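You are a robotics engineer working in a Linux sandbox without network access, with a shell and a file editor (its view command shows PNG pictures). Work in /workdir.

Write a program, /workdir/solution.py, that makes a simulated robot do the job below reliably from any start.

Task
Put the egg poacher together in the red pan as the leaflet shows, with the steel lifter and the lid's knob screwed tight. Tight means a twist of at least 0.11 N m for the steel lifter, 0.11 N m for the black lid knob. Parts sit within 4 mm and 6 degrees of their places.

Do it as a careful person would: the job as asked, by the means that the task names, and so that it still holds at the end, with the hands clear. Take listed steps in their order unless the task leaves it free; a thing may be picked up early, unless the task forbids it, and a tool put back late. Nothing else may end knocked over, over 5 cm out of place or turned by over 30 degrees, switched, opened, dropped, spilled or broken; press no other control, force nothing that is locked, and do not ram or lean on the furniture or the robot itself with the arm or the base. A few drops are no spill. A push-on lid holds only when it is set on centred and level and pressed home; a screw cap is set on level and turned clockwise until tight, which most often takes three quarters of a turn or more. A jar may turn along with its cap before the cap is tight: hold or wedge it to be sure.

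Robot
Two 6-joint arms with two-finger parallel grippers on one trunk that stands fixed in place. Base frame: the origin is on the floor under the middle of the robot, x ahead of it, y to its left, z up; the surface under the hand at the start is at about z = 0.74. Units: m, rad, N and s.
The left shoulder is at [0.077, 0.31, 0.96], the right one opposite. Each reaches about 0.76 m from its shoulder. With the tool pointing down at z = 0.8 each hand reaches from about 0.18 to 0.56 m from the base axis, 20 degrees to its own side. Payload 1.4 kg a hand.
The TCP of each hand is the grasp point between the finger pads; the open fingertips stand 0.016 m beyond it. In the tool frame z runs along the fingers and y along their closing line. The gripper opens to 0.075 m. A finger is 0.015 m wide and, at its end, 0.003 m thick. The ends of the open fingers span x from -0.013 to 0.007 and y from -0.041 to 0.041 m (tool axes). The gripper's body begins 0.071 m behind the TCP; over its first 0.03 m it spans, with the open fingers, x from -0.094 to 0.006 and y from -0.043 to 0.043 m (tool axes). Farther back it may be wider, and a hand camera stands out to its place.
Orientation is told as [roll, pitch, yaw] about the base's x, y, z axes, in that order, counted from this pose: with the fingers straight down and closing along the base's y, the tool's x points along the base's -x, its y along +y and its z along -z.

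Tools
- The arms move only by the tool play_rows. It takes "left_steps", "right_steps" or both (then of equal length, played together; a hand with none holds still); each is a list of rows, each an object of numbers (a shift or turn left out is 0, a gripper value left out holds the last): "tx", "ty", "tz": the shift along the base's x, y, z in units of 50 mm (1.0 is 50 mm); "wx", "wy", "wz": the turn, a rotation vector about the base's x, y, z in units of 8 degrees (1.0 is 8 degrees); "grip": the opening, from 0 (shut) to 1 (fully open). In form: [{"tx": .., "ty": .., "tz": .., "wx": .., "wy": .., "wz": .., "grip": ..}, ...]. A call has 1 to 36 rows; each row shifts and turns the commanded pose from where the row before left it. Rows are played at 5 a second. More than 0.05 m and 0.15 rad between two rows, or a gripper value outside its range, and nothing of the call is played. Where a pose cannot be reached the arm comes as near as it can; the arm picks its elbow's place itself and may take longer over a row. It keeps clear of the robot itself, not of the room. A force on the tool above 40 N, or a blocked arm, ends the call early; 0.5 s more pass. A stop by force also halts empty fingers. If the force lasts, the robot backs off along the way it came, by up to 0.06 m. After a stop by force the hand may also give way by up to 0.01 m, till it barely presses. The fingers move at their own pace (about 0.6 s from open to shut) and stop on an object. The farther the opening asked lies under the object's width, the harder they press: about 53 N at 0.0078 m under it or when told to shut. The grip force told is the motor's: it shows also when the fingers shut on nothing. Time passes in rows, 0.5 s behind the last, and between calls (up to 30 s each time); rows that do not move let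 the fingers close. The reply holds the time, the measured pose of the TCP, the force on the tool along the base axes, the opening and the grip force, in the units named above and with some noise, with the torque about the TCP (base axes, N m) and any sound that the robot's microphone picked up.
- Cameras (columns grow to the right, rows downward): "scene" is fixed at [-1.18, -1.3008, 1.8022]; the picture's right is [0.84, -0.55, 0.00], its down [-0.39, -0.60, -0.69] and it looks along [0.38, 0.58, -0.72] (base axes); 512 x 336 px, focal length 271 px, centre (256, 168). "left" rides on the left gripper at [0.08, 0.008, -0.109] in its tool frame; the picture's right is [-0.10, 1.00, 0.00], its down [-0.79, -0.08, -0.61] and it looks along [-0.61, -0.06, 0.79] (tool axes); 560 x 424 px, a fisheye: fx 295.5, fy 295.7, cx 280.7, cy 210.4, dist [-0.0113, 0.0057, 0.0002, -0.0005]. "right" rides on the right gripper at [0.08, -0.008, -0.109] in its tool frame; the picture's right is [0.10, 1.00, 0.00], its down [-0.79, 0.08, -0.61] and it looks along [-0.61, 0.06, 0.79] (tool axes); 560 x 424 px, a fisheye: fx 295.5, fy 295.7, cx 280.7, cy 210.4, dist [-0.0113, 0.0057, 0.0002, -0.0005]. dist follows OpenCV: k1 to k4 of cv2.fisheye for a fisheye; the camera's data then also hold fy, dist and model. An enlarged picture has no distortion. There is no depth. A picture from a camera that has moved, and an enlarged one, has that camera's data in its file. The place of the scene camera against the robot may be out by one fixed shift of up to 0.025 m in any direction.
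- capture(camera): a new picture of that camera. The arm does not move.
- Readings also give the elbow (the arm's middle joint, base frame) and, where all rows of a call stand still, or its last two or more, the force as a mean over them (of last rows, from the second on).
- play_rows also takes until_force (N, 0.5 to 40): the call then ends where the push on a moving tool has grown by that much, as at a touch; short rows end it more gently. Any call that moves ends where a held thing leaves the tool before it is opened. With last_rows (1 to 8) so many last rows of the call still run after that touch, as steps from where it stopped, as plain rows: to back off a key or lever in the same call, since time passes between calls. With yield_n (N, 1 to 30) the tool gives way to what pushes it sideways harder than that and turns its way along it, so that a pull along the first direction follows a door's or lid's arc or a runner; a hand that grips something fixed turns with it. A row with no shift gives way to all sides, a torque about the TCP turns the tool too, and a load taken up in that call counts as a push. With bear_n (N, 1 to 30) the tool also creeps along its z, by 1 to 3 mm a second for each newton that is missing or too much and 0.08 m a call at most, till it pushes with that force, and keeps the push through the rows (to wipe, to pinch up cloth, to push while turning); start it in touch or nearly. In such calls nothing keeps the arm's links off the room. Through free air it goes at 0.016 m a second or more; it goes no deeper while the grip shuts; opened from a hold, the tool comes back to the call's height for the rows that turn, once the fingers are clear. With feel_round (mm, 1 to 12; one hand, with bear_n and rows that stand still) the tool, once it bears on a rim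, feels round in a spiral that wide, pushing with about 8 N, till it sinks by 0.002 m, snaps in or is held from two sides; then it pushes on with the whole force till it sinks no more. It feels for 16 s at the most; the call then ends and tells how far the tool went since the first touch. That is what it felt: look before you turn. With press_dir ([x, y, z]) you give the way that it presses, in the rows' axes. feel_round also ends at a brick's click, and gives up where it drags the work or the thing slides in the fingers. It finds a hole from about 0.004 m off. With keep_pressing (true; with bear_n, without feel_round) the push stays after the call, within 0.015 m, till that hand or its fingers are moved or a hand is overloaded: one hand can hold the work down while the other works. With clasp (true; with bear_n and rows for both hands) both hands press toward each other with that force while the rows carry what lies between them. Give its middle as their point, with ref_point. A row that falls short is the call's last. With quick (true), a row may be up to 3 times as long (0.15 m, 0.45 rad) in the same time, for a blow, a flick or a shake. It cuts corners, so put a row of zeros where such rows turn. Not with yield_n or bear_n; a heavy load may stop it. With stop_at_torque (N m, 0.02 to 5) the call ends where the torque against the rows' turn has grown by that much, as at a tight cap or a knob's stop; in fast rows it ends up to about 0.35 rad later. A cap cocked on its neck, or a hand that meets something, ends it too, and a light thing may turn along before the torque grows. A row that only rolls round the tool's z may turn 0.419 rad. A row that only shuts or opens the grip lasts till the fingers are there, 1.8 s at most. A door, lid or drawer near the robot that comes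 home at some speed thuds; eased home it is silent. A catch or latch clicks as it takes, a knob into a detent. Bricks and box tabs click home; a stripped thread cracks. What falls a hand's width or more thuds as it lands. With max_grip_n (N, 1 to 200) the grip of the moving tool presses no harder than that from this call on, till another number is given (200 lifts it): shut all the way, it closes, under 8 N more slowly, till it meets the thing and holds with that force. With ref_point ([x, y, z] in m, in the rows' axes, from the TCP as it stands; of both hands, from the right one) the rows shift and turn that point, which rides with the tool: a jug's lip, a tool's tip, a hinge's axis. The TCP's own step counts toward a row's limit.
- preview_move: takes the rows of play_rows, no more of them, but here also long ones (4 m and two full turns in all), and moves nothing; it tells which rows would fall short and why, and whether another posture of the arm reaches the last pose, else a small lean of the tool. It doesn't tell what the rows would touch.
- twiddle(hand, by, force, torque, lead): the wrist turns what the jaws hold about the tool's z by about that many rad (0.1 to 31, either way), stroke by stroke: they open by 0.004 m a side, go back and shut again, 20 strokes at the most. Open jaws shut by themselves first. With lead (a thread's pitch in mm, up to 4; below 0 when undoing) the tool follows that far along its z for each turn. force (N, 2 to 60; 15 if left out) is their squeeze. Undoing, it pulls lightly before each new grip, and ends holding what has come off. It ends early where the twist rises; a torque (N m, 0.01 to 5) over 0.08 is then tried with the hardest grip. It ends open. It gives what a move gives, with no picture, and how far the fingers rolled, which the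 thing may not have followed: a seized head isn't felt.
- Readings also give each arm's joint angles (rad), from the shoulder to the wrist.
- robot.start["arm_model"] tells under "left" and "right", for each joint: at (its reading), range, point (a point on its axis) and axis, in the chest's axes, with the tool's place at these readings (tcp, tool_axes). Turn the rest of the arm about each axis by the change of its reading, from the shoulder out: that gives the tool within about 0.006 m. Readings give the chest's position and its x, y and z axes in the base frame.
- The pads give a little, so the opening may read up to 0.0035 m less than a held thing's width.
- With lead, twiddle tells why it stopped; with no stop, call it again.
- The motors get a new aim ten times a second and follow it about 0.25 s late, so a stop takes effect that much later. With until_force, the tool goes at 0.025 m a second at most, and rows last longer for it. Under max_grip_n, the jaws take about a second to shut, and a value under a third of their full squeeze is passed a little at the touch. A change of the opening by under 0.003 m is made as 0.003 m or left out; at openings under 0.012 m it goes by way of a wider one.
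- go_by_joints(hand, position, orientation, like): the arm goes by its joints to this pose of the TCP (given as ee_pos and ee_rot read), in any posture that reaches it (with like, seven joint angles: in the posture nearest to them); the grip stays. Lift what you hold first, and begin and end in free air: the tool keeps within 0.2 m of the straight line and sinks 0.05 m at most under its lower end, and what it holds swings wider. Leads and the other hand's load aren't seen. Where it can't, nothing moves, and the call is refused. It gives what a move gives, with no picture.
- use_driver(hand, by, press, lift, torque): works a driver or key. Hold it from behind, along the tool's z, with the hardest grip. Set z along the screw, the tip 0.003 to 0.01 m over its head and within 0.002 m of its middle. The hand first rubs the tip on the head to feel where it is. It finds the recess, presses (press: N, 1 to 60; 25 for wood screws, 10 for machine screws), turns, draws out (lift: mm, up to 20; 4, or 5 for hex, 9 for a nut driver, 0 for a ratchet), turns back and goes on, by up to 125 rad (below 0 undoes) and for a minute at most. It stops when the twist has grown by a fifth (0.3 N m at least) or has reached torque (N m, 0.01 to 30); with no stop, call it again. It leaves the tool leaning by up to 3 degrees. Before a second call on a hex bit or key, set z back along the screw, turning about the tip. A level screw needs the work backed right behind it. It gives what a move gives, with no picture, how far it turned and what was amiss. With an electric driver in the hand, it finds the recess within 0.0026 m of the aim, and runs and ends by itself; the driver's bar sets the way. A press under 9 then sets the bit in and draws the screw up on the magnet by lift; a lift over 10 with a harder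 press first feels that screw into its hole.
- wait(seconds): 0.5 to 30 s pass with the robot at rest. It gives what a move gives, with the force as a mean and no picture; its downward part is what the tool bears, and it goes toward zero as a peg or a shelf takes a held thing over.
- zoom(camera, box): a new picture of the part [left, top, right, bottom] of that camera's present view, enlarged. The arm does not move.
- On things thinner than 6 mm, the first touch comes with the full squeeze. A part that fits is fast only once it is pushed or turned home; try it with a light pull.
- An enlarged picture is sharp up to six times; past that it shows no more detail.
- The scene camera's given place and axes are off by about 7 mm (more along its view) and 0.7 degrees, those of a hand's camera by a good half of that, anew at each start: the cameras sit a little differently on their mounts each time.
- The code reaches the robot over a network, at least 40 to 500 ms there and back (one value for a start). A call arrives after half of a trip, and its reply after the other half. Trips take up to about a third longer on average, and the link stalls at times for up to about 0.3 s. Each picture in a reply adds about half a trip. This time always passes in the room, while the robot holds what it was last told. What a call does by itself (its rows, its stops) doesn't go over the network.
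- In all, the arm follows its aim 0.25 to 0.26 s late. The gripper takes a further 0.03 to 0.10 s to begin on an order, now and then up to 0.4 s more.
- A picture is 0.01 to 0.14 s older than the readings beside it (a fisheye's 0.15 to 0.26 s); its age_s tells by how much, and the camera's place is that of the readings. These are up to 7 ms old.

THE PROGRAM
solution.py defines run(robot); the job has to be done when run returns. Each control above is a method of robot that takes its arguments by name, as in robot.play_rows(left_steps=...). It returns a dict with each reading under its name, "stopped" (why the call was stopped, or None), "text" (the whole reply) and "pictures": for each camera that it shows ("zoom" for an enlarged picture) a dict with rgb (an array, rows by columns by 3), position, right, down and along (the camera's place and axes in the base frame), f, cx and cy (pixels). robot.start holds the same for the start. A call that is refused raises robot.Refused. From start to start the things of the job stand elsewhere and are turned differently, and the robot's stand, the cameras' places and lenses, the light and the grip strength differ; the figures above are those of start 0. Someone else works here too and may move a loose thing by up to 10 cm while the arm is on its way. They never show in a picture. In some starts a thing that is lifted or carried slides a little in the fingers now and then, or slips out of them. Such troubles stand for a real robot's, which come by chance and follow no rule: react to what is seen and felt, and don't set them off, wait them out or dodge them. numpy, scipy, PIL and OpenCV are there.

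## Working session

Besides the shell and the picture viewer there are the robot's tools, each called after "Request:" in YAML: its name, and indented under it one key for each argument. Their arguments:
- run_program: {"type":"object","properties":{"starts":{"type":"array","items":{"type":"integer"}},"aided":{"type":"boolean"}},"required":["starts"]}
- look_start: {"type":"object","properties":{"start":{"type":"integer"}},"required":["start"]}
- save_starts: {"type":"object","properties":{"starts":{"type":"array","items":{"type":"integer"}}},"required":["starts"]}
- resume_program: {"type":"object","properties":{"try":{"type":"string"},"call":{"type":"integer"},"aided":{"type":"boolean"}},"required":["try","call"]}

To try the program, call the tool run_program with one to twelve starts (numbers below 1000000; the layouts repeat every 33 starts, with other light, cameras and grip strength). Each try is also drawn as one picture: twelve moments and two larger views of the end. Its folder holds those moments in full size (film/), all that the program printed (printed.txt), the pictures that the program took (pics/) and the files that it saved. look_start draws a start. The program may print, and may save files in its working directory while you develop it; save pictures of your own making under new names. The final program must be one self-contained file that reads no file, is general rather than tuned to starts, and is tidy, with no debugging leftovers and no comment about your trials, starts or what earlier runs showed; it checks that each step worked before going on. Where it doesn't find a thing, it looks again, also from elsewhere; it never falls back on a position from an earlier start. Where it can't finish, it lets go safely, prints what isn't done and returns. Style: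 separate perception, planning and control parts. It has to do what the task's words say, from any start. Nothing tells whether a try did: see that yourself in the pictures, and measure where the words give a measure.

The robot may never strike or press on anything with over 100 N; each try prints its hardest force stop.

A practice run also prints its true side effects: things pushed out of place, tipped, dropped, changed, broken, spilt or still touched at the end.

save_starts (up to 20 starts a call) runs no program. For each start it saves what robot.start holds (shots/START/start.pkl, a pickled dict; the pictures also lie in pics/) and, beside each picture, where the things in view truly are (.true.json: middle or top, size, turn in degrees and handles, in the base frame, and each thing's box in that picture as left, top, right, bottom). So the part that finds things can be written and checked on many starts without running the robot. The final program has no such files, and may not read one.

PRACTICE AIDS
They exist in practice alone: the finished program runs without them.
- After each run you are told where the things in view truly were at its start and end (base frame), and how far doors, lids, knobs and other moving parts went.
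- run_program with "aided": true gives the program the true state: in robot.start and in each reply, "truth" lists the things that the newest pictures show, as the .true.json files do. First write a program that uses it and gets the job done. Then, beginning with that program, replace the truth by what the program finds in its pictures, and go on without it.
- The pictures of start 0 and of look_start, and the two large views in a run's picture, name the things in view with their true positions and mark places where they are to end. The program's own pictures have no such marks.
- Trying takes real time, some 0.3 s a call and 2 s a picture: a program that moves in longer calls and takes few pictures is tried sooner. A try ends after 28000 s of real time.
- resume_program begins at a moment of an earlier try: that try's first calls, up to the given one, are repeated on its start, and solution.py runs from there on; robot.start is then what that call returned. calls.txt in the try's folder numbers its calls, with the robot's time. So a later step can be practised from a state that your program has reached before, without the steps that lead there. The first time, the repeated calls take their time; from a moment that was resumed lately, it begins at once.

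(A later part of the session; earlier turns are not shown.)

```bash
cd /workdir; cat src/a_geometry.py src/b_parts.py
```

```text
"""Assembles the egg poacher: plate, lifter, four cups, lid and knob, in the leaflet's order.

The file has four parts: geometry (arms and parts), perception, planning and control,
followed by the job that ties them together. Lengths are in metres and angles in radians,
unless a name or a comment says otherwise. A pose is a 4 x 4 matrix in the base frame; most
functions also take arrays of poses.
"""
import functools
import itertools
from dataclasses import dataclass, field

import cv2
import numpy as np
from scipy import fft, ndimage, sparse
from scipy.spatial.transform import Rotation


class Mishap(Exception):
    """A step went otherwise than planned."""


# ======================================================================================
# Geometry
# ======================================================================================

MM = 1e-3
DEG = np.pi / 180
X, Y, Z = np.eye(3)
SIDES = ("left", "right")
TABLE_Z = 0.74


def shift(vectors):
    vectors = np.asarray(vectors, float)
    poses = np.tile(np.eye(4), vectors.shape[:-1] + (1, 1))
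    poses[..., :3, 3] = vectors
    return poses


def rotate(vectors):
    """The turns given by rotation vectors."""
    poses = shift(np.zeros(np.shape(vectors)))
    matrices = Rotation.from_rotvec(np.reshape(vectors, (-1, 3))).as_matrix()
    poses[..., :3, :3] = matrices.reshape(poses.shape[:-2] + (3, 3))
    return poses


def spin(axis, angles):
    return rotate(np.multiply.outer(angles, axis))


def raised(pose, heights):
    return shift(np.multiply.outer(heights, Z)) @ pose


def levelled(pose):
    return shift(place_of(pose)) @ spin(Z, yaw_of(pose))


def place_of(pose):
    return pose[..., :3, 3]


def axis_of(pose):
    return pose[..., :3, 2]


def inverse(pose):
    return np.linalg.inv(pose)


def transform(pose, points):
    return points @ np.swapaxes(pose[..., :3, :3], -1, -2) + pose[..., None, :3, 3]


def nudged(pose, step):
    """The pose shifted by step[:3] and turned about its own origin by step[3:]."""
    centre = place_of(pose)
    return shift(centre + step[..., :3]) @ rotate(step[..., 3:]) @ shift(-centre) @ pose


def difference(pose, reference):
    """The step that takes the reference to the pose."""
    turn = pose[..., :3, :3] @ np.swapaxes(reference[..., :3, :3], -1, -2)
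    vectors = Rotation.from_matrix(turn.reshape(-1, 3, 3)).as_rotvec().reshape(turn.shape[:-1])
    return np.concatenate([place_of(pose) - place_of(reference), vectors], -1)


def length(vectors):
    return np.linalg.norm(vectors, axis=-1)


def unit(vectors):
    return vectors / (length(vectors)[..., None] + 1e-12)


def wrap(angle, period=2 * np.pi):
    return (angle + period / 2) % period - period / 2


def heading(vector):
    return np.arctan2(vector[..., 1], vector[..., 0])


def yaw_of(pose):
    return heading(pose[..., :3, 0])


def tilt(pose):
    return np.arccos(np.clip(pose[..., 2, 2], -1, 1))


def apart(a, b):
    """The level distance between two poses."""
    return length(a[..., :2, 3] - b[..., :2, 3])


def around(count):
    return np.arange(count) * 2 * np.pi / count


def circle(angles):
    return np.stack([np.cos(angles), np.sin(angles), np.zeros_like(angles)], -1)


def lattice(*axes):
    """All combinations of the values, one to a row."""
    return np.stack(np.meshgrid(*axes, indexing="ij"), -1).reshape(-1, len(axes)).astype(float)


# ---- The arms ------------------------------------------------------------------------

TOOL_DOWN = np.diag([-1.0, 1.0, -1.0, 1.0])
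ARM_BASE = {"left": np.array([0.06, 0.3, 0.96]), "right": np.array([0.06, -0.3, 0.96])}
SHOULDER, UPPER_ARM, FOREARM, WRIST = 0.02, 0.264, np.array([-0.06, 0, 0.245]), 0.074
TCP_FROM_WRIST = np.array([0.044, 0, 0.1664])
JOINT_LOW = np.array([-2.583, -1.535, 0.45, -1.535, -1.535, -2.059])
JOINT_HIGH = np.array([2.583, 2.059, 2.88, 1.535, 1.535, 2.059])
ELBOW_STRAIGHT = np.arctan2(-FOREARM[0], FOREARM[2])
STIFFNESS = np.array([80, 80, 80, 20, 10, 10])  # of the joints, in N m a radian
FULL_OPENING = 0.075
PAD = np.array([0.3, 0, 11]) * MM  # the middle of the fingers' ends, in the tool frame


def tool_pose(pad, yaw=0.0, pitch=0.0):
    """The hand with its pads at a point, leant from straight down so that it points toward the yaw."""
    return shift(pad) @ spin(Z, yaw) @ spin(-Y, pitch) @ TOOL_DOWN @ shift(-PAD)


def forward(side, q):
    offsets = (ARM_BASE[side], SHOULDER * X, UPPER_ARM * Z, FOREARM, WRIST * Z, 0 * Z)
    pose = np.eye(4)
    for k, (offset, axis) in enumerate(zip(offsets, (Z, Y, Y, Y, X, Z))):
        pose = pose @ shift(offset) @ spin(axis, q[..., k])
    return pose @ shift(TCP_FROM_WRIST)


def joints_for(side, pose, least_elbow=ELBOW_STRAIGHT):
    """The elbow-up joint angles of a tool pose; the tool falls short rather than stretch the elbow farther."""
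    wrist = place_of(pose) - pose[..., :3, :3] @ TCP_FROM_WRIST - ARM_BASE[side]
    swing = heading(wrist)
    cos, sin = np.cos(swing)[..., None], np.sin(swing)[..., None]
    ahead = cos * pose[..., 0, :3] + sin * pose[..., 1, :3]
    across = cos * pose[..., 1, :3] - sin * pose[..., 0, :3]
    lean = -np.arcsin(np.clip(across[..., 2], -1, 1))
    pitch = np.arctan2(ahead[..., 2], pose[..., 2, 2]) % (2 * np.pi)
    roll = np.arctan2(across[..., 0], across[..., 1])
    out = length(wrist[..., :2]) - SHOULDER - WRIST * np.sin(pitch)
    rise = wrist[..., 2] - WRIST * np.cos(pitch)
    forearm = length(FOREARM)
    cosine = (out ** 2 + rise ** 2 - UPPER_ARM ** 2 - forearm ** 2) / (2 * UPPER_ARM * forearm)
    bend = np.arccos(np.clip(cosine, -1, np.cos(least_elbow - ELBOW_STRAIGHT)))
    shoulder = np.arctan2(out, rise) - np.arctan2(forearm * np.sin(bend), UPPER_ARM + forearm * np.cos(bend))
    elbow = bend + ELBOW_STRAIGHT
    return np.stack([swing, shoulder, elbow, pitch - shoulder - elbow, lean, roll], -1)


def give(side, q, force):
    """How far the soft joints have to be sent past q for the pads to exert a force there."""
    poses = forward(side, q[..., None, :] + np.r_[np.zeros((1, 6)), 1e-6 * np.eye(6)])
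    work = place_of(poses @ shift(PAD)) @ force
    return (work[..., 1:] - work[..., :1]) / 1e-6 / STIFFNESS


def leeway(q):
    """How far the joints stand from their nearest limit; below zero, the pose is out of reach."""
    return np.minimum(q - JOINT_LOW, JOINT_HIGH - q).min(-1)


class ArmModel:
    """Relates one arm's readings to where its hand and its camera truly are.

    The errors are six joint offsets, a step of the camera on its mount, and the rise, roll
    and pitch of the arm's base.
    """

    USUAL = np.array([0, 0.7, 0, 0, 0, 0, 0, 0, 0, 0, 0, 0, 0, 0, -0.7]) * DEG
    SPREAD = np.r_[np.array([2, 0.6, 0.7, 2, 2, 2]) * DEG, [5 * MM] * 3, [0.4 * DEG] * 3,
                   1 * MM, 0.15 * DEG, 0.3 * DEG]
    SAG = np.array([0, 0, 0, 0.018, 0, 0])  # how far the wrist droops under the hand held level

    def __init__(self, side, given_mount, errors=USUAL):
        self.side, self.given_mount, self.errors = side, given_mount, errors
        self.mount = nudged(given_mount, errors[6:12])
        base = shift(ARM_BASE[side])
        self.base = nudged(base, np.r_[0, 0, errors[12:], 0]) @ inverse(base)

    def _bias(self, q):
        return self.errors[:6] + self.SAG * np.sin(q[..., 1:4].sum(-1, keepdims=True))

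    def tool(self, q):
        """The true tool pose at the read joint angles q."""
        return self.base @ forward(self.side, q + self._bias(q))

    def joints(self, pose, least_elbow=ELBOW_STRAIGHT):
        """The read joint angles that put the tool at a true pose."""
        q = joints_for(self.side, inverse(self.base) @ pose, least_elbow)
        return q - self._bias(q - self.errors[:6])


# ---- The hand ------------------------------------------------------------------------

# A finger's sections along the tool's z, in mm: z, its two edges in x, and its thickness.
FINGER = np.array([(16, 7.7, -7.3, 1.8), (-9, 7.7, -24, 6), (-40, 7.7, -46, 18),
                   (-55, 7.7, -92, 25), (-71, 7.7, -94, 25)])


def hand_hulls(opening):
    """Convex bodies that cover what the hand's own camera sees of it, in the tool frame."""
    hulls = [lattice((-94, -40, 9), (-45, 0, 45), (-64, -100)) * MM,
             lattice((-72, -40, -12), (-32, 0, 32), (-90, -170)) * MM]
    for sign, k in itertools.product((1, -1), range(len(FINGER) - 1)):
        corners = [lattice((near, far), (0, thick), (z,)) for z, near, far, thick in FINGER[k:k + 2]]
        hulls.append((np.vstack(corners) * MM + [0, opening / 2, 0]) * [1, sign, 1])
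    return hulls


# ---- Shapes, all given in mm ---------------------------------------------------------

SHARP, ROUND, UNSEEN = 2, 1, 0  # how a corner of a profile shows in a picture


def spaced(a, b, spacing):
    """Evenly spaced points between a and b."""
    count = max(1, round(length(b - a) / spacing))
    return a + (np.arange(count)[:, None] + 0.5) / count * (b - a)


class Lathe:
    """A solid of revolution about z; its profile of (r, z, kind) runs counterclockwise."""

    def __init__(self, profile, spacing, pose=np.eye(4)):
        self.pose, self.spacing = pose, spacing * MM
        self.corners, self.kinds = np.array(profile)[:, :2] * MM, np.array(profile)[:, 2]
        self.normals = unit(np.diff(self.corners, axis=0))[:, ::-1] * [1, -1]
        self.levels = (self.normals * self.corners[1:]).sum(1)
        rings = [(k, a) for k, (r, _) in enumerate(self.corners) if self.kinds[k] != UNSEEN
                 for a in around(int(max(12, 2 * np.pi * r / self.spacing)))]
        self.ring, self.ring_angle = np.array([k for k, _ in rings], int), np.array([a for _, a in rings])

    def edges(self, eye):
        """The creases and the silhouette for an eye: points and the directions of the edges there."""
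        outward = circle(self.ring_angle)
        points = [outward * self.corners[self.ring, :1] + Z * self.corners[self.ring, 1:]]
        facing = np.c_[outward @ eye, np.full(len(outward), eye[2])] @ self.normals.T > self.levels
        before, after = (facing[np.arange(len(facing)), np.clip(self.ring - k, 0, len(self.levels) - 1)] for k in (1, 0))
        shown = (before != after) | (self.kinds[self.ring] == SHARP) & before
        points, tangents = [points[0][shown]], [np.cross(Z, outward[shown])]
        for k, (normal, level) in enumerate(zip(self.normals, self.levels)):
            reach = normal[0] * length(eye[:2])
            if reach > abs(level - normal[1] * eye[2]) and length(self.corners[k + 1] - self.corners[k]) > 2 * MM:
                for side in circle(heading(eye) + np.array([-1, 1]) * np.arccos((level - normal[1] * eye[2]) / reach)):
                    a, b = self.corners[k:k + 2] @ np.array([side, Z])
                    points.append(spaced(a, b, self.spacing))
                    tangents.append(np.tile(unit(b - a), (len(points[-1]), 1)))
        return np.vstack(points), np.vstack(tangents)

    def hides(self, points, eye):
        """Whether the solid stands between each point and the eye."""
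        ray, (across, up) = unit(eye - points), self.normals.T
        rest, slope = self.levels - up * points[:, 2:], up * ray[:, 2:]
        a = across ** 2 * (ray[:, :2] ** 2).sum(1, keepdims=True) - slope ** 2 + 1e-12
        b = across ** 2 * (ray[:, :2] * points[:, :2]).sum(1, keepdims=True) + rest * slope
        c = across ** 2 * (points[:, :2] ** 2).sum(1, keepdims=True) - rest ** 2
        distance = (np.multiply.outer([-1, 1], np.sqrt(np.maximum(b * b - a * c, 0))) - b) / a
        hit = points[:, None] + distance[..., None] * ray[:, None]
        hit = np.stack([length(hit[..., :2]), hit[..., 2]], -1)
        on_face = length(hit - self.corners[1:]) + length(hit - self.corners[:-1]) \
            < length(np.diff(self.corners, axis=0)) + 1e-6
        return (on_face & (distance > 1.5 * MM)).any((0, 2))

    def surface(self, spacing):
        profile = np.vstack([np.r_[[a], spaced(a, b, spacing)] for a, b in zip(self.corners, self.corners[1:])])
        return np.vstack([r * circle(around(int(2 * np.pi * r / spacing) + 3)) + z * Z for r, z in profile])


class Block:
    """A box between two corners; its edges are left out so far from their ends."""

    def __init__(self, low, high, spacing, rounding=0.0, pose=np.eye(4)):
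        self.low, self.high, self.pose = np.array(low) * MM, np.array(high) * MM, pose
        corners = lattice(*zip(self.low, self.high))
        lines = [(a, b, unit(b - a) * rounding * MM) for a, b in itertools.combinations(corners, 2)
                 if (a != b).sum() == 1 and length(b - a) > 2 * rounding * MM]
        points = [spaced(a + inset, b - inset, spacing * MM) for a, b, inset in lines]
        self.points = np.vstack(points)
        self.tangents = np.repeat([unit(b - a) for a, b, _ in lines], [len(p) for p in points], axis=0)

    def edges(self, eye):
        return self.points, self.tangents

    def hides(self, points, eye):
        ray = unit(eye - points) + 1e-9
        bounds = np.array([self.low - points, self.high - points]) / ray
        return bounds.max(0).min(1) > np.maximum(bounds.min(0).max(1), 0) + 0.5 * MM

    def surface(self, spacing):
        axes = [np.linspace(a, b, int((b - a) / spacing) + 2) for a, b in zip(self.low, self.high)]
        return np.vstack([lattice(*[axis[[0, -1]] if i == k else axis for i, axis in enumerate(axes)])
                          for k in range(3)])


def rod(a, b, radius, spacing):
    a, b = np.array(a) * MM, np.array(b) * MM
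    pose = shift(a) @ spin(Z, heading(b - a)) @ spin(Y, np.pi / 2)
    return Lathe([(0, 0, UNSEEN), (radius, 0, UNSEEN), (radius, length(b - a) / MM, UNSEEN)], spacing, pose)


class Shape:
    """A thing's shape as a set of solids. Its origin is the middle of its underside.

    It looks the same after a turn about z by its period (0 for any turn), and can lie at rest
    with the given tilts. Its sheets have no edges of their own, and its glass hides nothing.
    """

    def __init__(self, name, solids, period=0, tilts=(0,), weight=0.0, sheets=(), glass=()):
        self.name, self.solids, self.sheets, self.glass, self.weight = name, solids, sheets, glass, weight
        self.period, self.tilts = period * DEG, np.array(tilts) * DEG
        self.cloud = self.surface(1.4 * MM)
        self.middle = (self.cloud.max(0) + self.cloud.min(0)) / 2
        self.radius = length(self.cloud - self.middle).max()
        self.sparse = self.surface(self.radius / 12)

    def resting(self, spot, turn):
        """The pose with a given turn whose middle is over a spot and whose lowest point is as high as that."""
        centred = turn @ shift(-self.middle)
        return shift(spot - transform(centred, self.sparse)[..., 2:].min(-2) * Z) @ centred

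    def centre(self, pose):
        return place_of(pose @ shift(self.middle))

    def surface(self, spacing):
        solids = (*self.solids, *self.sheets, *self.glass)
        return np.vstack([transform(solid.pose, solid.surface(spacing)) for solid in solids])

    def may_hide(self, pose, centre, radius, eye):
        """Whether the thing comes near the eye's line of sight to a ball."""
        ray, own = centre - eye, self.centre(pose) - eye
        return length(own - np.clip(own @ ray / (ray @ ray), 0, 1) * ray) < self.radius + radius

    def hides(self, pose, points, eye, own=False):
        hidden = np.zeros(len(points), bool)
        for solid in self.solids if own else (*self.solids, *self.sheets):
            local = transform(inverse(pose @ solid.pose), np.r_[points, [eye]])
            hidden |= solid.hides(local[:-1], local[-1])
        return hidden

    def outline(self, pose, eye):
        """The edges that an eye sees of the thing at a pose: points and directions."""
        points, tangents = [], []
        for solid in self.solids:
            whole = pose @ solid.pose
            own_points, own_tangents = solid.edges(transform(inverse(whole), eye[None])[0])
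            points.append(transform(whole, own_points))
            tangents.append(own_tangents @ whole[:3, :3].T)
        points, tangents = np.vstack(points), np.vstack(tangents)
        shown = ~self.hides(pose, points, eye, own=True)
        return points[shown], tangents[shown]
```

```bash
cd /workdir; cat src/h_job.py
```

```text
# ======================================================================================
# The job
# ======================================================================================

# Poses of the left hand, mirrored for the right: the pads' place, and yaw and pitch in degrees.
PARKED = (0.28, 0.44, 0.99, 10, 10)
VIEWPOINTS = ((0.36, 0.5, 0.97, 20, 10), (0.555, 0.42, 0.91, 15, 30), (0.525, 0.1, 0.91, -25, 25),
              (0.36, 0.1, 0.97, -100, 10), (0.36, 0.1, 0.97, -30, 10), (0.36, 0.1, 0.97, 40, 10),
              (0.35, 0.2, 0.91, 70, 25), (0.35, 0.2, 0.91, 70, -20), (0.355, 0.2, 0.89, 0, 30), (0.25, 0.28, 0.99, 0, -5))
MISHAPS_ALLOWED = 2  # in one step
PRESS = 10  # N, keeps the plate or the lid from turning along with its screw
TWIST = 0.2  # N m


def mirrored(side, x, y, z, yaw, pitch):
    sign = 1 if side == "left" else -1
    return tool_pose((x, sign * y, z), sign * yaw * DEG, pitch * DEG)


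@dataclass
class Load:
    hand: Hand
    grip: Grip
    thing: Thing
    held: np.ndarray  # the thing's pose in the tool frame


class Job:
    def __init__(self, robot):
        self.hands = {side: Hand(robot, side) for side in SIDES}
        self.world, self.load, self.active = World(), None, None
        self.random = np.random.default_rng(0)

    @property
    def models(self):
        return {side: hand.model for side, hand in self.hands.items()}

    # ---- Moving and looking ----------------------------------------------------------

    def travel(self, hand, pose, opening=None):
        """Takes a hand to a pose over everything; the other hand makes room first."""
        if self.active not in (None, hand):
            self.park()
        self.active, carried = hand, [self.load.thing] if self.load and self.load.hand is hand else []
        points = [finger_points(hand.opening), finger_points(FULL_OPENING), body_points(FULL_OPENING)]
        points += [transform(self.load.held, thing.shape.sparse) for thing in carried]
        path = route(hand.model, self.world.heights(*carried), hand.q, pose, np.vstack(points))
        hand.follow(path, pace=0.025 if carried else 0.04, opening=opening, rest=2)
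        for thing in carried:
            thing.pose = hand.pose @ self.load.held

    def park(self):
        if self.active:
            self.travel(self.active, mirrored(self.active.side, *PARKED))
            self.active = None

    def survey(self, varied):
        """Pictures of the table from all round, by the hands that are free."""
        views = []
        for side, hand in reversed(self.hands.items()):
            if not (self.load and self.load.hand is hand):
                for viewpoint in VIEWPOINTS:
                    change = varied * self.random.uniform((0, -0.03, 0, -20, 0), (0.02, 0.03, 0.02, 20, 5))
                    self.travel(hand, mirrored(side, *viewpoint + change), FULL_OPENING)
                    views.append(hand.capture())
        self.park()
        return views

    def get_bearings(self):
        """Calibrates both arms and finds everything on the table."""
        views = []
        for attempt in range(3):
            views += self.survey(varied=attempt > 0)
            models, misfit = calibrate(views, self.models)
            if misfit < 2 * MM:
                for side, hand in self.hands.items():
                    hand.model = models[side]
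                self.world.map_all(views)
                return self.inspect_candidates()
        raise Mishap("the cameras could not be calibrated")

    def inspect_candidates(self):
        """Takes a closer look at the things that the survey left in doubt."""
        free = [hand for hand in self.hands.values() if not (self.load and self.load.hand is hand)]
        for thing in self.world.loose():
            while thing.candidates:
                self.world.move(thing, thing.candidates.pop(0))
                hand = min(free, key=lambda h: length(thing.centre - ARM_BASE[h.side]))
                self.travel(hand, viewing_pose(hand.side, thing.centre), FULL_OPENING)
                if self.world.refind(thing, hand.capture(), self.zoom_on(hand, thing, 25 * MM)) > SEEN_WELL + 0.05:
                    thing.candidates = []
                elif thing is not self.world.pan:
                    thing.pose = None

    @staticmethod
    def zoom_on(hand, thing, margin):
        return hand.zoom_on(thing.centre, thing.shape.radius + margin)

    def measure(self, hand, thing, spread=CLOSELY, view=None):
        """The thing's pose in an enlarged picture."""
        view = view or self.zoom_on(hand, thing, 3 * spread[0])
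        pose, score = self.world.fit(thing, [view], spread)
        if score < SEEN_WELL:
            raise Mishap(f"the {thing.shape.name} isn't where it was expected")
        return pose

    def check_surroundings(self, hand, *but):
        """Makes sure that nothing near the hand has been moved; returns the picture taken for that."""
        view = hand.capture()
        for thing in self.world.doubted(view, *but):
            self.measure(hand, thing, ROUGHLY)
        return view

    def find_again(self, hand, thing):
        """Finds how a part lies from a first close look."""
        wide = self.check_surroundings(hand, thing)
        close = self.zoom_on(hand, thing, 20 * MM)
        if self.world.refind(thing, wide, close) < SEEN_WELL:
            raise Mishap(f"the {thing.shape.name} isn't where it was seen")

    # ---- Picking up and setting down -------------------------------------------------

    def pick_up(self, thing, planner):
        hand = None
        for _ in range(3):
            cost, side, grip, grasp = planner.grasp(thing.pose)
            if not np.isfinite(cost):
                raise Mishap(f"there is no way to take the {thing.shape.name}")
            if hand is self.hands[side]:
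                break
            hand = self.hands[side]
            self.travel(hand, raised(thing.pose @ grasp, 0.1), FULL_OPENING)
            self.find_again(hand, thing)
        self.travel(hand, backed_off(thing.pose @ grasp, HOVER), grip.opening)
        thing.pose = self.measure(hand, thing)
        tool = thing.pose @ grasp
        hand.approach([backed_off(tool, distance) for distance in (HOVER, 14 * MM, 1 * MM)])
        hand.squeeze(grip.force)
        if not grip.holds(hand.opening):
            raise Mishap(f"the fingers missed the {thing.shape.name}")
        self.load = Load(hand, grip, thing, inverse(hand.pose) @ thing.pose)
        hand.bear(thing.shape.weight)
        hand.glide(backed_off(tool, HOVER), rest=2)
        self.measure_load()

    def measure_load(self):
        """Finds how the part sits between the fingers."""
        hand, thing = self.load.hand, self.load.thing
        if not self.load.grip.holds(hand.opening):
            raise Mishap(f"the {thing.shape.name} has slipped")
        thing.pose = hand.pose @ self.load.held
        thing.pose = self.measure(hand, thing, np.repeat([3 * MM, 7 * DEG], 3))
        self.load.held = inverse(hand.pose) @ thing.pose

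    def aim(self, place, tool):
        """The tool pose near a planned one that brings the part, as it is held now, to a place."""
        hand, thing = self.load.hand, self.load.thing
        self.measure_load()
        if place.base:
            self.world.move(place.base, self.measure(hand, place.base, ROUGHLY))
        return spun_like(thing.shape, place.release, tool @ self.load.held) @ inverse(self.load.held)

    def set_down(self, planner):
        """Sets the load down at the best place, and returns that."""
        hand, grip, thing = self.load.hand, self.load.grip, self.load.thing
        place, tool = planner.placing(hand.side, grip, self.load.held)
        self.travel(hand, raised(tool, place.hover + 10 * MM))
        self.check_surroundings(hand, thing)
        for offset in np.array([(0, 0), (0, 0), (1, 0), (-1, 0), (0, 1), (0, -1)]) * 1.3 * MM:
            hand.glide(raised(tool, place.hover), rest=2)
            tool = self.aim(place, tool)
            target = shift(spin(Z, heading(tool[:3, 0]))[:3, :2] @ offset) @ tool
            hand.approach(raised(target, np.linspace(place.hover, 2 * MM, 3)), within=0.35 * MM)
            if place.fall or hand.touch_down(target) < (3.5 if place.base else 8) * MM:
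                break
            hand.bear(thing.shape.weight)
        else:
            raise Mishap(f"the {thing.shape.name} doesn't go into its place")
        thing.pose = spun_like(thing.shape, place.pose, hand.pose @ self.load.held)
        self.load = None
        hand.open_to(grip.opening)
        hand.glide(backed_off(hand.pose, HOVER), rest=2)
        return place

    def misfit(self, hand, thing, place):
        """The step from a place on a base to where the part is seen."""
        view = hand.zoom_on(place.base.centre, place.base.shape.radius)
        self.world.move(place.base, self.measure(hand, place.base, view=view))
        thing.pose = self.measure(hand, thing, view=view if thing.shape.radius > 0.05 else None)
        return difference(thing.pose, spun_like(thing.shape, place.pose, thing.pose))

    def put_in(self, thing, goals):
        """Brings a part to one of its goals, if need be by stopovers, and checks that it sits there."""
        for _ in range(6):
            planner = Planner(self.world, thing, goals, self.models, self.random)
            if not self.load:
                self.pick_up(thing, planner)
            hand, place = self.load.hand, self.set_down(planner)
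            if place in goals:
                miss = self.misfit(hand, thing, place)
                if length(miss[:3]) < (5 if thing.shape is LID else 3.5) * MM and length(miss[3:]) < 5 * DEG:
                    return self.world.mount(thing, place.pose)
        raise Mishap(f"the {thing.shape.name} doesn't come to sit in its place")

    # ---- Screwing --------------------------------------------------------------------

    def grip_head(self, hand, screw, path):
        """Turns the open fingers round a screw's head along a path of grasps, and shuts them on it."""
        grip, tools = GRIPS[screw.shape][0], shift(place_of(screw.pose)) @ path
        hand.follow(np.r_[[hand.q], hand.model.joints(tools)])
        hand.settle(tools[-1], within=0.8 * MM)
        hand.squeeze(200)
        if not grip.holds(hand.opening):
            raise Mishap(f"the fingers missed the {screw.shape.name}")

    def follow_screw(self, hand, screw):
        pose = self.measure(hand, screw)
        self.world.mount(screw, raised(screw.pose, pose[2, 3] - screw.pose[2, 3]))
        self.world.move(screw, shift(place_of(pose) - place_of(screw.pose)) @ screw.pose)

    def tighten(self, screw, base, seat):
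        """Turns a screw in, stroke by stroke, till a fresh grip can't turn it any farther."""
        side, stroke = plan_strokes(self.world, screw, self.models)
        hand, opening, reached = self.hands[side], GRIPS[screw.shape][0].opening, len(stroke) // 2
        self.travel(hand, raised(shift(place_of(screw.pose)) @ stroke[reached], HOVER), opening)
        self.world.move(base, self.measure(hand, base, ROUGHLY))
        self.follow_screw(hand, screw)
        hand.approach(raised(shift(place_of(screw.pose)) @ stroke[reached], np.array([HOVER, 14 * MM, 1 * MM])))
        for count in range(1, int(9 * 72 / len(stroke)) + 2):
            self.grip_head(hand, screw, stroke[reached::-1])
            start = hand.pose
            hand.bear(-PRESS)
            free = hand.follow(hand.model.joints(shift(place_of(screw.pose)) @ stroke), rest=2, stop_at_torque=TWIST)
            turned = -wrap(yaw_of(hand.pose) - yaw_of(start) + np.pi / 2) + np.pi / 2
            hand.bear(0.0)
            hand.open_to(opening)
            reached = int(np.clip(round(turned / (5 * DEG)), 0, len(stroke) - 1))
            if not free and turned < 20 * DEG:
                break
            if count % 3 == 0:
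                self.follow_screw(hand, screw)
        else:
            raise Mishap(f"the {screw.shape.name} doesn't come tight")
        hand.glide(raised(hand.pose, HOVER), rest=2)
        miss = self.misfit(hand, screw, Place(shift(seat * Z), base=base))
        self.world.mount(screw, raised(base.pose, seat))
        if miss[2] > 2 * MM:
            raise Mishap(f"the {screw.shape.name} sticks before it is home")

    # ---- The steps -------------------------------------------------------------------

    def recover(self):
        """After a mishap: gets the hand clear, and looks over the table anew."""
        hand = self.active
        if hand:
            hand.step([], rest=2)
            if self.load and not self.load.grip.holds(hand.opening):
                self.load = None
            if not (self.load and self.load.hand is hand):
                hand.bear(0.0)
                hand.open_to(hand.opening + 14 * MM * (hand.reading("grip_force") > 3))
            hand.glide(backed_off(hand.pose, 0.05))
        self.park()
        self.world.update(self.survey(varied=True), *[self.load.thing] if self.load else [])
        self.inspect_candidates()

    def persist(self, step):
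        for attempt in range(MISHAPS_ALLOWED + 1):
            try:
                if attempt:
                    self.recover()
                return step()
            except Mishap as mishap:
                print(f"{mishap}; looking again")
        raise Mishap("there were too many mishaps")

    def require(self, *things):
        for thing in things:
            if thing.pose is None:
                raise Mishap(f"the {thing.shape.name} isn't to be seen")

    def fit_part(self, thing):
        self.require(self.world.pan, thing)
        self.put_in(thing, seats(self.world, thing))

    def fit_cup(self):
        """Puts in the cup that is easiest to bring to a free hole."""
        world = self.world
        cups = [self.load.thing] if self.load else [cup for cup in world.cups if cup not in world.assembly]
        self.require(world.pan, *cups)
        goals = awkward_first(world, cups[0], seats(world, cups[0]), self.models)
        cup = min(cups, key=lambda c: Planner(world, c, goals, self.models, self.random).grasp(c.pose)[0])
        self.put_in(cup, goals)

    def steps(self):
        world = self.world
        return [("put the cup plate into the pan", lambda: self.fit_part(world.plate)),
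                ("set the steel lifter on its stud", lambda: self.fit_part(world.lifter)),
                ("screw the steel lifter tight", lambda: self.tighten(world.lifter, world.plate, PLATE_TOP)),
                *[(f"put in cup {number}", self.fit_cup) for number in range(1, 5)],
                ("put the lid on", lambda: self.fit_part(world.lid)),
                ("set the knob on its stud", lambda: self.fit_part(world.knob)),
                ("screw the knob tight", lambda: self.tighten(world.knob, world.lid, LID_TOP))]


def run(robot):
    job = Job(robot)
    to_do = job.steps()
    try:
        job.get_bearings()
        while to_do:
            job.persist(to_do[0][1])
            to_do.pop(0)
        job.park()
        print("The egg poacher is put together.")
    except Mishap as mishap:
        print(f"Stopped, as {mishap}. Still to do: {'; '.join(name for name, _ in to_do)}.")
```

```bash
cd /workdir; cat src/b_shapes.py src/c_view.py
```

```text
def stud(foot, top):
    return Lathe([(3, foot, ROUND), (3, top - 1, ROUND), (2.2, top, ROUND), (0, top, UNSEEN)], 2.5)


def pan_handle(end):
    bars = (((97, 30), (113, 30)), ((122, 19), (122, -19)), ((97, -30), (113, -30)))
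    return [rod((end * a[0], a[1], 54.7), (end * b[0], b[1], 54.7), 4.8, 4) for a, b in bars]


LEDGE, RIM, PLATE_TOP, FLANGE, LID_LIP, LID_TOP = np.array([40, 67.5, 1.6, 27, 6.5, 29]) * MM
STUD_LENGTH = 14.4 * MM
HOLES = circle(around(4) + np.pi / 4) * 50.1 * MM

PAN = Shape("pan", [
    Lathe([(0, 0, UNSEEN), (80.7, 1, ROUND), (82.7, 3, ROUND), (82.7, 36.6, UNSEEN), (92.3, 36.6, ROUND),
           (96, 66.5, SHARP), (95.5, 67.5, UNSEEN), (91.5, 67.5, SHARP), (89.8, 39.5, UNSEEN),
           (80.2, 39.5, SHARP), (80.2, 2.4, UNSEEN), (0, 2.4, UNSEEN)], 9),
    *pan_handle(1), *pan_handle(-1)], period=180)
PLATE = Shape("cup plate", [
    Lathe([(82, 0, UNSEEN), (88.6, 0, ROUND), (88.6, 1.6, SHARP), (82, 1.6, UNSEEN)], 8), stud(1.6, 16),
    *(Lathe([(34, 1.6, UNSEEN), (29, 1.6, SHARP), (29, 0, ROUND), (34, 0, UNSEEN)], 6, shift(hole))
      for hole in HOLES)], period=90, weight=1.5, sheets=[Lathe([(82, 1.6, UNSEEN), (0, 1.6, UNSEEN)], 8)])
LIFTER = Shape("steel lifter", [
    Lathe([(0, 0, UNSEEN), (8.4, 0, SHARP), (9, 0.6, ROUND), (9, 15.5, SHARP), (12, 19, SHARP), (12, 32, ROUND),
           (11.4, 33.4, ROUND), (10, 34, ROUND), (0, 34, UNSEEN)], 2)], tilts=(0, 90, 180))
CUP = Shape("cup", [
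    Lathe([(0, 0, UNSEEN), (20.1, 0, ROUND), (22.1, 2, ROUND), (29, 27, UNSEEN), (32.5, 27, ROUND),
           (32.5, 29, SHARP), (26.4, 29, SHARP), (20, 2, UNSEEN), (0, 2, UNSEEN)], 4),
    Block((27.6, -7.8, 29), (30.5, 7.8, 45.6), 1.6, 1.6)], period=360, tilts=(0, 68, 20, 165))
LID = Shape("glass lid", [
    Lathe([(85, 0, UNSEEN), (88, 0, ROUND), (88, 6.5, UNSEEN), (97, 6.5, ROUND), (97, 9.4, SHARP),
           (85.3, 11, SHARP), (85, 0, UNSEEN)], 8),
    Lathe([(0, 27, UNSEEN), (16.1, 27, UNSEEN), (16.1, 29, SHARP), (0, 29, UNSEEN)], 3), stud(29, 43.4)],
    weight=3.3, glass=[Lathe([(85, 11, UNSEEN), (55, 21.5, UNSEEN), (16, 27, UNSEEN)], 8)])
KNOB = Shape("lid knob", [
    Lathe([(0, 0, UNSEEN), (11.3, 0, ROUND), (11.9, 0.6, ROUND), (11.9, 21.7, UNSEEN), (19.5, 21.7, ROUND),
           (20, 22.2, ROUND), (20, 31.4, ROUND), (19.2, 33.2, ROUND), (17.4, 34, ROUND), (0, 34, UNSEEN)], 2.5)],
    tilts=(0, 90, 70, 180))
BOARD = Shape("board", [Block((-150, -150, 0), (150, 150, 10), 12, 20)], period=90)
LEAFLET = Shape("leaflet", [Block((0, -210, 0), (1, 210, 300), 12, pose=spin(Y, 30 * DEG))], period=360)




# ======================================================================================
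# Perception
# ======================================================================================

def sample(image, uv):
    """Bilinear samples of an image at an array of pixel positions."""
    flat = np.asarray(uv, np.float32).reshape(-1, 2)
    padded = np.zeros((-(-len(flat) // 1024) * 1024, 2), np.float32)
    padded[:len(flat)] = flat
    values = cv2.remap(image, padded.reshape(-1, 1024, 2), None, cv2.INTER_LINEAR)
    return values.reshape(len(padded), -1)[:len(flat)].reshape(np.shape(uv)[:-1] + image.shape[2:])


def blur(image, sigma):
    return cv2.GaussianBlur(image, (0, 0), sigma)


def squared_slopes(image):
    """The gradient of a picture's logarithm as a complex number (down, right), squared."""
    soft = np.log(blur(image, 0.8) + 20)
    return ((cv2.Sobel(soft, -1, 0, 1) + 1j * cv2.Sobel(soft, -1, 1, 0)) ** 2).mean(-1)


def edginess(image):
    """Near one on an edge, with twice the angle of its normal as the phase."""
    squares = squared_slopes(image)
    return squares / (abs(squares) + 0.3 ** 2)


def given_pose(picture):
    axes = np.array([picture["right"], picture["down"], picture["along"]]).T
    return shift(picture["position"]) @ rotate(Rotation.from_matrix(axes).as_rotvec())


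class View:
    """A hand camera's picture, with the true pose of the camera and what the hand hides."""

    def __init__(self, picture, model, opening):
        self.picture, self.side, self.opening = picture, model.side, opening
        self.rgb = picture["rgb"].astype(np.float32)
        self.f, self._blurred = picture["f"], {}
        self.focal = np.array([picture["f"], picture.get("fy", picture["f"])])
        self.centre = np.array([picture["cx"], picture["cy"]])
        self.lens = picture["dist"] if picture.get("model") == "fisheye" else None
        read_tool = given_pose(picture) @ inverse(model.given_mount)
        self.q = joints_for(self.side, read_tool)
        self.place(model)

    def place(self, model, pose=None):
        self.pose = model.tool(self.q) @ model.mount if pose is None else pose
        self.tool = self.pose @ inverse(model.mount)
        self.eye = self.pose[:3, 3]
        self.free = self._free_mask()

    def blurred(self, sigma):
        sigma = 1.4 ** round(np.log(max(sigma, 0.7)) / np.log(1.4))
        if sigma not in self._blurred:
            self._blurred[sigma] = blur(self.rgb, sigma)
        return self._blurred[sigma]

    def edges(self):
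        edges = edginess(self.rgb) * self.free
        return blur(np.dstack([edges.real, edges.imag]), 1)

    def _bend(self, angle):
        return 1 + np.polyval(np.r_[self.lens[::-1], 0], angle ** 2)

    def project(self, points, pose=None):
        pose = self.pose if pose is None else pose
        local = (points - pose[:3, 3]) @ pose[:3, :3]
        if self.lens is None:
            scale = 1 / np.maximum(local[..., 2], 1e-4)
        else:
            radius = np.hypot(local[..., 0], local[..., 1]) + 1e-12
            angle = np.arctan2(radius, local[..., 2])
            scale = angle * self._bend(angle) / radius
        return self.centre + self.focal * local[..., :2] * scale[..., None]

    def local_rays(self, uv):
        xy = (uv - self.centre) / self.focal
        if self.lens is None:
            return unit(np.concatenate([xy, np.ones_like(xy[..., :1])], -1))
        bent = angle = np.linalg.norm(xy, axis=-1, keepdims=True)
        for _ in range(4):
            angle = bent / self._bend(angle)
        return np.concatenate([unit(xy) * np.sin(angle), np.cos(angle)], -1)

    def on_level(self, uv, z):
        """Where the rays through these pixels meet the level z."""
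        rays = self.local_rays(np.asarray(uv, float)) @ self.pose[:3, :3].T
        return self.eye + rays * (z - self.eye[2]) / np.minimum(rays[..., 2:], -1e-3)

    def edge_pixels(self, points, tangents, pose=None):
        """Where an outline's points fall in the picture, and its normals there."""
        uv = self.project(points, pose)
        along = unit(self.project(points + 1e-4 * tangents, pose) - uv)
        return uv, along[..., ::-1] * [-1, 1]

    def hide(self, mask, points):
        """Clears the picture of a convex body in a mask."""
        hull = cv2.convexHull(np.int32(np.clip(self.project(points), -3000, 3000)))
        cv2.fillConvexPoly(mask, hull, 0)

    def _free_mask(self):
        mask = np.ones(self.rgb.shape[:2], np.uint8)
        for hull in hand_hulls(self.opening):
            self.hide(mask, transform(self.tool, hull))
        if self.lens is not None:
            rows, columns = np.indices(mask.shape)
            mask[np.hypot(columns - self.centre[0], rows - self.centre[1]) > 1.04 * self.f] = 0
        size = 2 * int(max(2, self.f / 250)) + 1
        return cv2.erode(mask, np.ones((size, size)), borderValue=0).astype(np.float32)

    def sees(self, points):
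        return sample(self.free, self.project(points)) > 0.99


def level_grid(step, x_range, y_range):
    """The points of a map on the floor, with x along its rows and y along its columns."""
    x, y = np.meshgrid(np.arange(*x_range, step), np.arange(*y_range, step), indexing="ij")
    return np.stack([x, y, np.zeros_like(x)], -1)


def top_view(view, grid, hiders=()):
    """The picture laid onto a level grid, and where it is valid."""
    uv, free = view.project(grid), view.free.copy()
    for thing in hiders:
        view.hide(free, transform(thing.pose, thing.shape.sparse))
    return sample(view.rgb, uv), (sample(free, uv) > 0.99) & (length(grid - view.eye) < 0.55)


def erode(mask, size):
    return cv2.erode(mask.astype(np.uint8), np.ones((size, size))) > 0


def dilate(mask, size):
    return ~erode(~mask, size)


def coloured(image, red_to_green, green_to_blue):
    """Where the ratios of a picture's colours lie within two ranges."""
    red, green, blue = np.moveaxis(blur(image, 1.2) + 1, -1, 0)
    return ((red > red_to_green[0] * green) & (red < red_to_green[1] * green)
            & (green > green_to_blue[0] * blue) & (green < green_to_blue[1] * blue))


WOOD, YELLOW, RED = ((1.08, 1.6), (1.1, 1.8)), ((0.95, 1.7), (1.9, 300)), ((1.65, 300), (0.6, 1.6))


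def strongest_edges(profile, offsets):
    """The offset and height of the peak in each row of edge strengths."""
    best = np.clip(profile.argmax(1), 1, len(offsets) - 2)
    before, peak, after = (profile[np.arange(len(best)), best + k] for k in (-1, 0, 1))
    fraction = 0.5 * (after - before) / np.maximum(2 * peak - before - after, 1e-9)
    return offsets[best] + np.clip(fraction, -1, 1) * (offsets[1] - offsets[0]), peak


def jacobian(function, x, step=1e-5):
    value = function(x)
    return np.stack([(function(x + step * e) - value) / step for e in np.eye(len(x))], -1)


# ---- Calibration: the readings are some degrees off, anew at each start ---------------

def finger_edges(views, model):
    """Finds the open fingers' outline in the mean of one camera's pictures.

    Returns the outline's points in the tool frame, their pixels and the normals there.
    """
    half = 500 * views[0].opening
    lines = (((-8.7, 0, 14), (-35.05, 0, -25)), ((7.7, 5.3, -6), (7.7, 1.73, 14)),
             ((7.7, 17.8, -40), (7.7, 6.16, -12)))
    points, tangents = [], []
    for sign, (a, b) in itertools.product((1, -1), lines):
        a, b = ((np.array(p) + [0, half, 0]) * [1, sign, 1] * MM for p in (a, b))
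        points += list(np.linspace(a, b, 14)[1:-1])
        tangents += [unit(b - a) * sign] * 12
    points, tangents, view = np.array(points), np.array(tangents), views[0]
    grey = np.mean([v.rgb for v in views], axis=(0, 3))
    soft = blur(np.log(grey + 10), 1.5)
    _, normals = view.edge_pixels(points, tangents, model.mount)
    shifts = np.array(list(itertools.product(np.arange(-16, 16.1) * MM, repeat=3)))
    uv = view.project(points - shifts[:, None], model.mount)
    contrast = sample(soft, uv + 2 * normals) - sample(soft, uv - 2 * normals)
    uv = uv[np.clip(contrast, -0.3, 0.3).mean(1).argmax()]
    offsets = np.arange(-4, 4.1, 0.5)
    line = uv[:, None] + offsets[:, None] * normals[:, None]
    sharp = blur(grey, 0.8)
    rise = sample(sharp, line + normals[:, None]) - sample(sharp, line - normals[:, None])
    return points, uv + strongest_edges(rise, offsets)[0][:, None] * normals, normals


def grain_features(view):
    """SIFT features of the table's wood grain: their places, descriptors and rays."""
    step = 1.25 * MM
    grid = level_grid(step, (0.14, 0.9), view.eye[1] + np.array([-0.45, 0.45])) + TABLE_Z * Z
    image, valid = top_view(view, grid)
    mask = erode(valid & coloured(image, *WOOD), 7)
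    grey, weight = image.mean(-1), mask.astype(np.float32)
    grain = blur(grey, 0.7) * (blur(weight, 8) + 1e-6) / (blur(grey * weight, 8) + 1e-3) - 1
    grain = np.clip(128 + 700 * grain * weight, 0, 255).astype(np.uint8)
    sift = cv2.SIFT_create(1500, contrastThreshold=0.01)
    found = {k.pt: k for k in sift.detect(grain, erode(mask, 5).astype(np.uint8))}
    keys, descriptors = sift.compute(grain, [cv2.KeyPoint(*k.pt, k.size, 0) for k in found.values()])
    places = grid[0, 0] + np.array([(k.pt[1], k.pt[0], 0) for k in keys]).reshape(-1, 3) * step
    return places[:, :2], descriptors, view.local_rays(view.project(places))


def grain_matches(views):
    """Spots of the table seen in two pictures: the pictures' numbers and the two rays."""
    features, numbers, rays = [grain_features(v) for v in views], [], []
    for i, j in itertools.combinations(range(len(views)), 2):
        (xy_i, sift_i, rays_i), (xy_j, sift_j, rays_j) = features[i], features[j]
        if min(len(xy_i), len(xy_j)) < 20:
            continue
        pairs = np.array([(a.queryIdx, a.trainIdx) for a, b in cv2.BFMatcher().knnMatch(sift_i, sift_j, 2)
                          if a.distance < 0.8 * b.distance], int).reshape(-1, 2)
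        pairs = pairs[np.linalg.norm(xy_i[pairs[:, 0]] - xy_j[pairs[:, 1]], axis=1) < 0.12]
        if len(pairs) < 12:
            continue
        _, agree = cv2.findHomography(xy_i[pairs[:, 0]], xy_j[pairs[:, 1]], cv2.RANSAC, 1.5 * MM)
        pairs = pairs[agree[:, 0] > 0]
        if len(pairs) >= 12:
            for a, b in pairs[::1 + len(pairs) // 80]:
                numbers.append((i, j))
                rays.append((rays_i[a], rays_j[b]))
    return np.array(numbers, int).reshape(-1, 2), np.array(rays).reshape(-1, 2, 3)


def calibrate(views, models):
    """Fits each arm's joint offsets and camera mount, and each picture's pose.

    The wood grain has to agree between all pictures, and the fingers have to lie where the
    camera sees them. Returns the new arm models and the median misfit on the table.
    """
    numbers, rays = grain_matches(views)
    own = {s: [i for i, v in enumerate(views) if v.side == s] for s in SIDES}
    fingers = {s: finger_edges([views[i] for i in own[s]], models[s]) for s in SIDES}
    play = np.repeat([0.6 * MM, 0.1 * DEG], 3)
    poses, joints = np.array([v.pose for v in views]), np.array([v.q for v in views])
    errors, count = np.array([models[s].errors for s in SIDES]), len(views)
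    size = 6 * count + errors.size

    def spots(step):
        moved = nudged(poses, step)[numbers]
        world = np.einsum("nkij,nkj->nki", moved[..., :3, :3], rays)
        return moved[..., :2, 3] + world[..., :2] * (TABLE_Z - moved[..., 2:3, 3]) / world[..., 2:]

    def arm_misfit(side, error):
        model = ArmModel(side, models[side].given_mount, error)
        points, uv, normals = fingers[side]
        outline = ((views[own[side][0]].project(points, model.mount) - uv) * normals).sum(1)
        cameras = difference(poses[own[side]], model.tool(joints[own[side]]) @ model.mount)
        return np.r_[(cameras / play).ravel(), (error - model.USUAL) / model.SPREAD, outline / 0.3]

    for tolerance in np.geomspace(40 * MM, 0.8 * MM, 14).tolist() + [0.8 * MM] * 4:
        gaps = -np.diff(spots(np.zeros(6)), axis=1)[:, 0]
        weight = 1 / (1.5 * MM) / np.sqrt(1 + (gaps ** 2).sum(1) / tolerance ** 2)
        slopes = jacobian(spots, np.zeros(6)) * np.array([1, -1])[:, None, None] * weight[:, None, None, None]
        rows = np.broadcast_to(2 * np.arange(len(gaps))[:, None, None, None] + np.arange(2)[:, None], slopes.shape)
        columns = np.broadcast_to(6 * numbers[:, :, None, None] + np.arange(6), slopes.shape)
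        table = sparse.csr_matrix((slopes.ravel(), (rows.ravel(), columns.ravel())), (gaps.size, size))
        normal, pull = (table.T @ table).toarray(), table.T @ (gaps * weight[:, None]).ravel()
        for k, side in enumerate(SIDES):
            misfit = arm_misfit(side, errors[k])
            block = np.zeros((len(misfit), size))
            block[:, 6 * count + 15 * k:][:, :15] = jacobian(lambda e: arm_misfit(side, e), errors[k])
            for row, i in enumerate(own[side]):
                block[6 * row:6 * row + 6, 6 * i:6 * i + 6] = np.diag(1 / play)
            trust, edge = np.ones(len(misfit)), slice(-len(fingers[side][0]), None)
            trust[edge] /= 1 + (misfit[edge] * 0.5 * MM / tolerance) ** 2
            normal, pull = normal + block.T * trust @ block, pull + block.T * trust @ misfit
        step = -np.linalg.solve(normal, pull)
        poses = nudged(poses, step[:6 * count].reshape(-1, 6))
        errors = errors + step[6 * count:].reshape(2, -1)
    fitted = {s: ArmModel(s, models[s].given_mount, e) for s, e in zip(SIDES, errors)}
    for view, pose in zip(views, poses):
        view.place(fitted[view.side], pose)
    return fitted, np.median(np.linalg.norm(gaps, axis=1)) if len(gaps) > 200 else np.inf
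```

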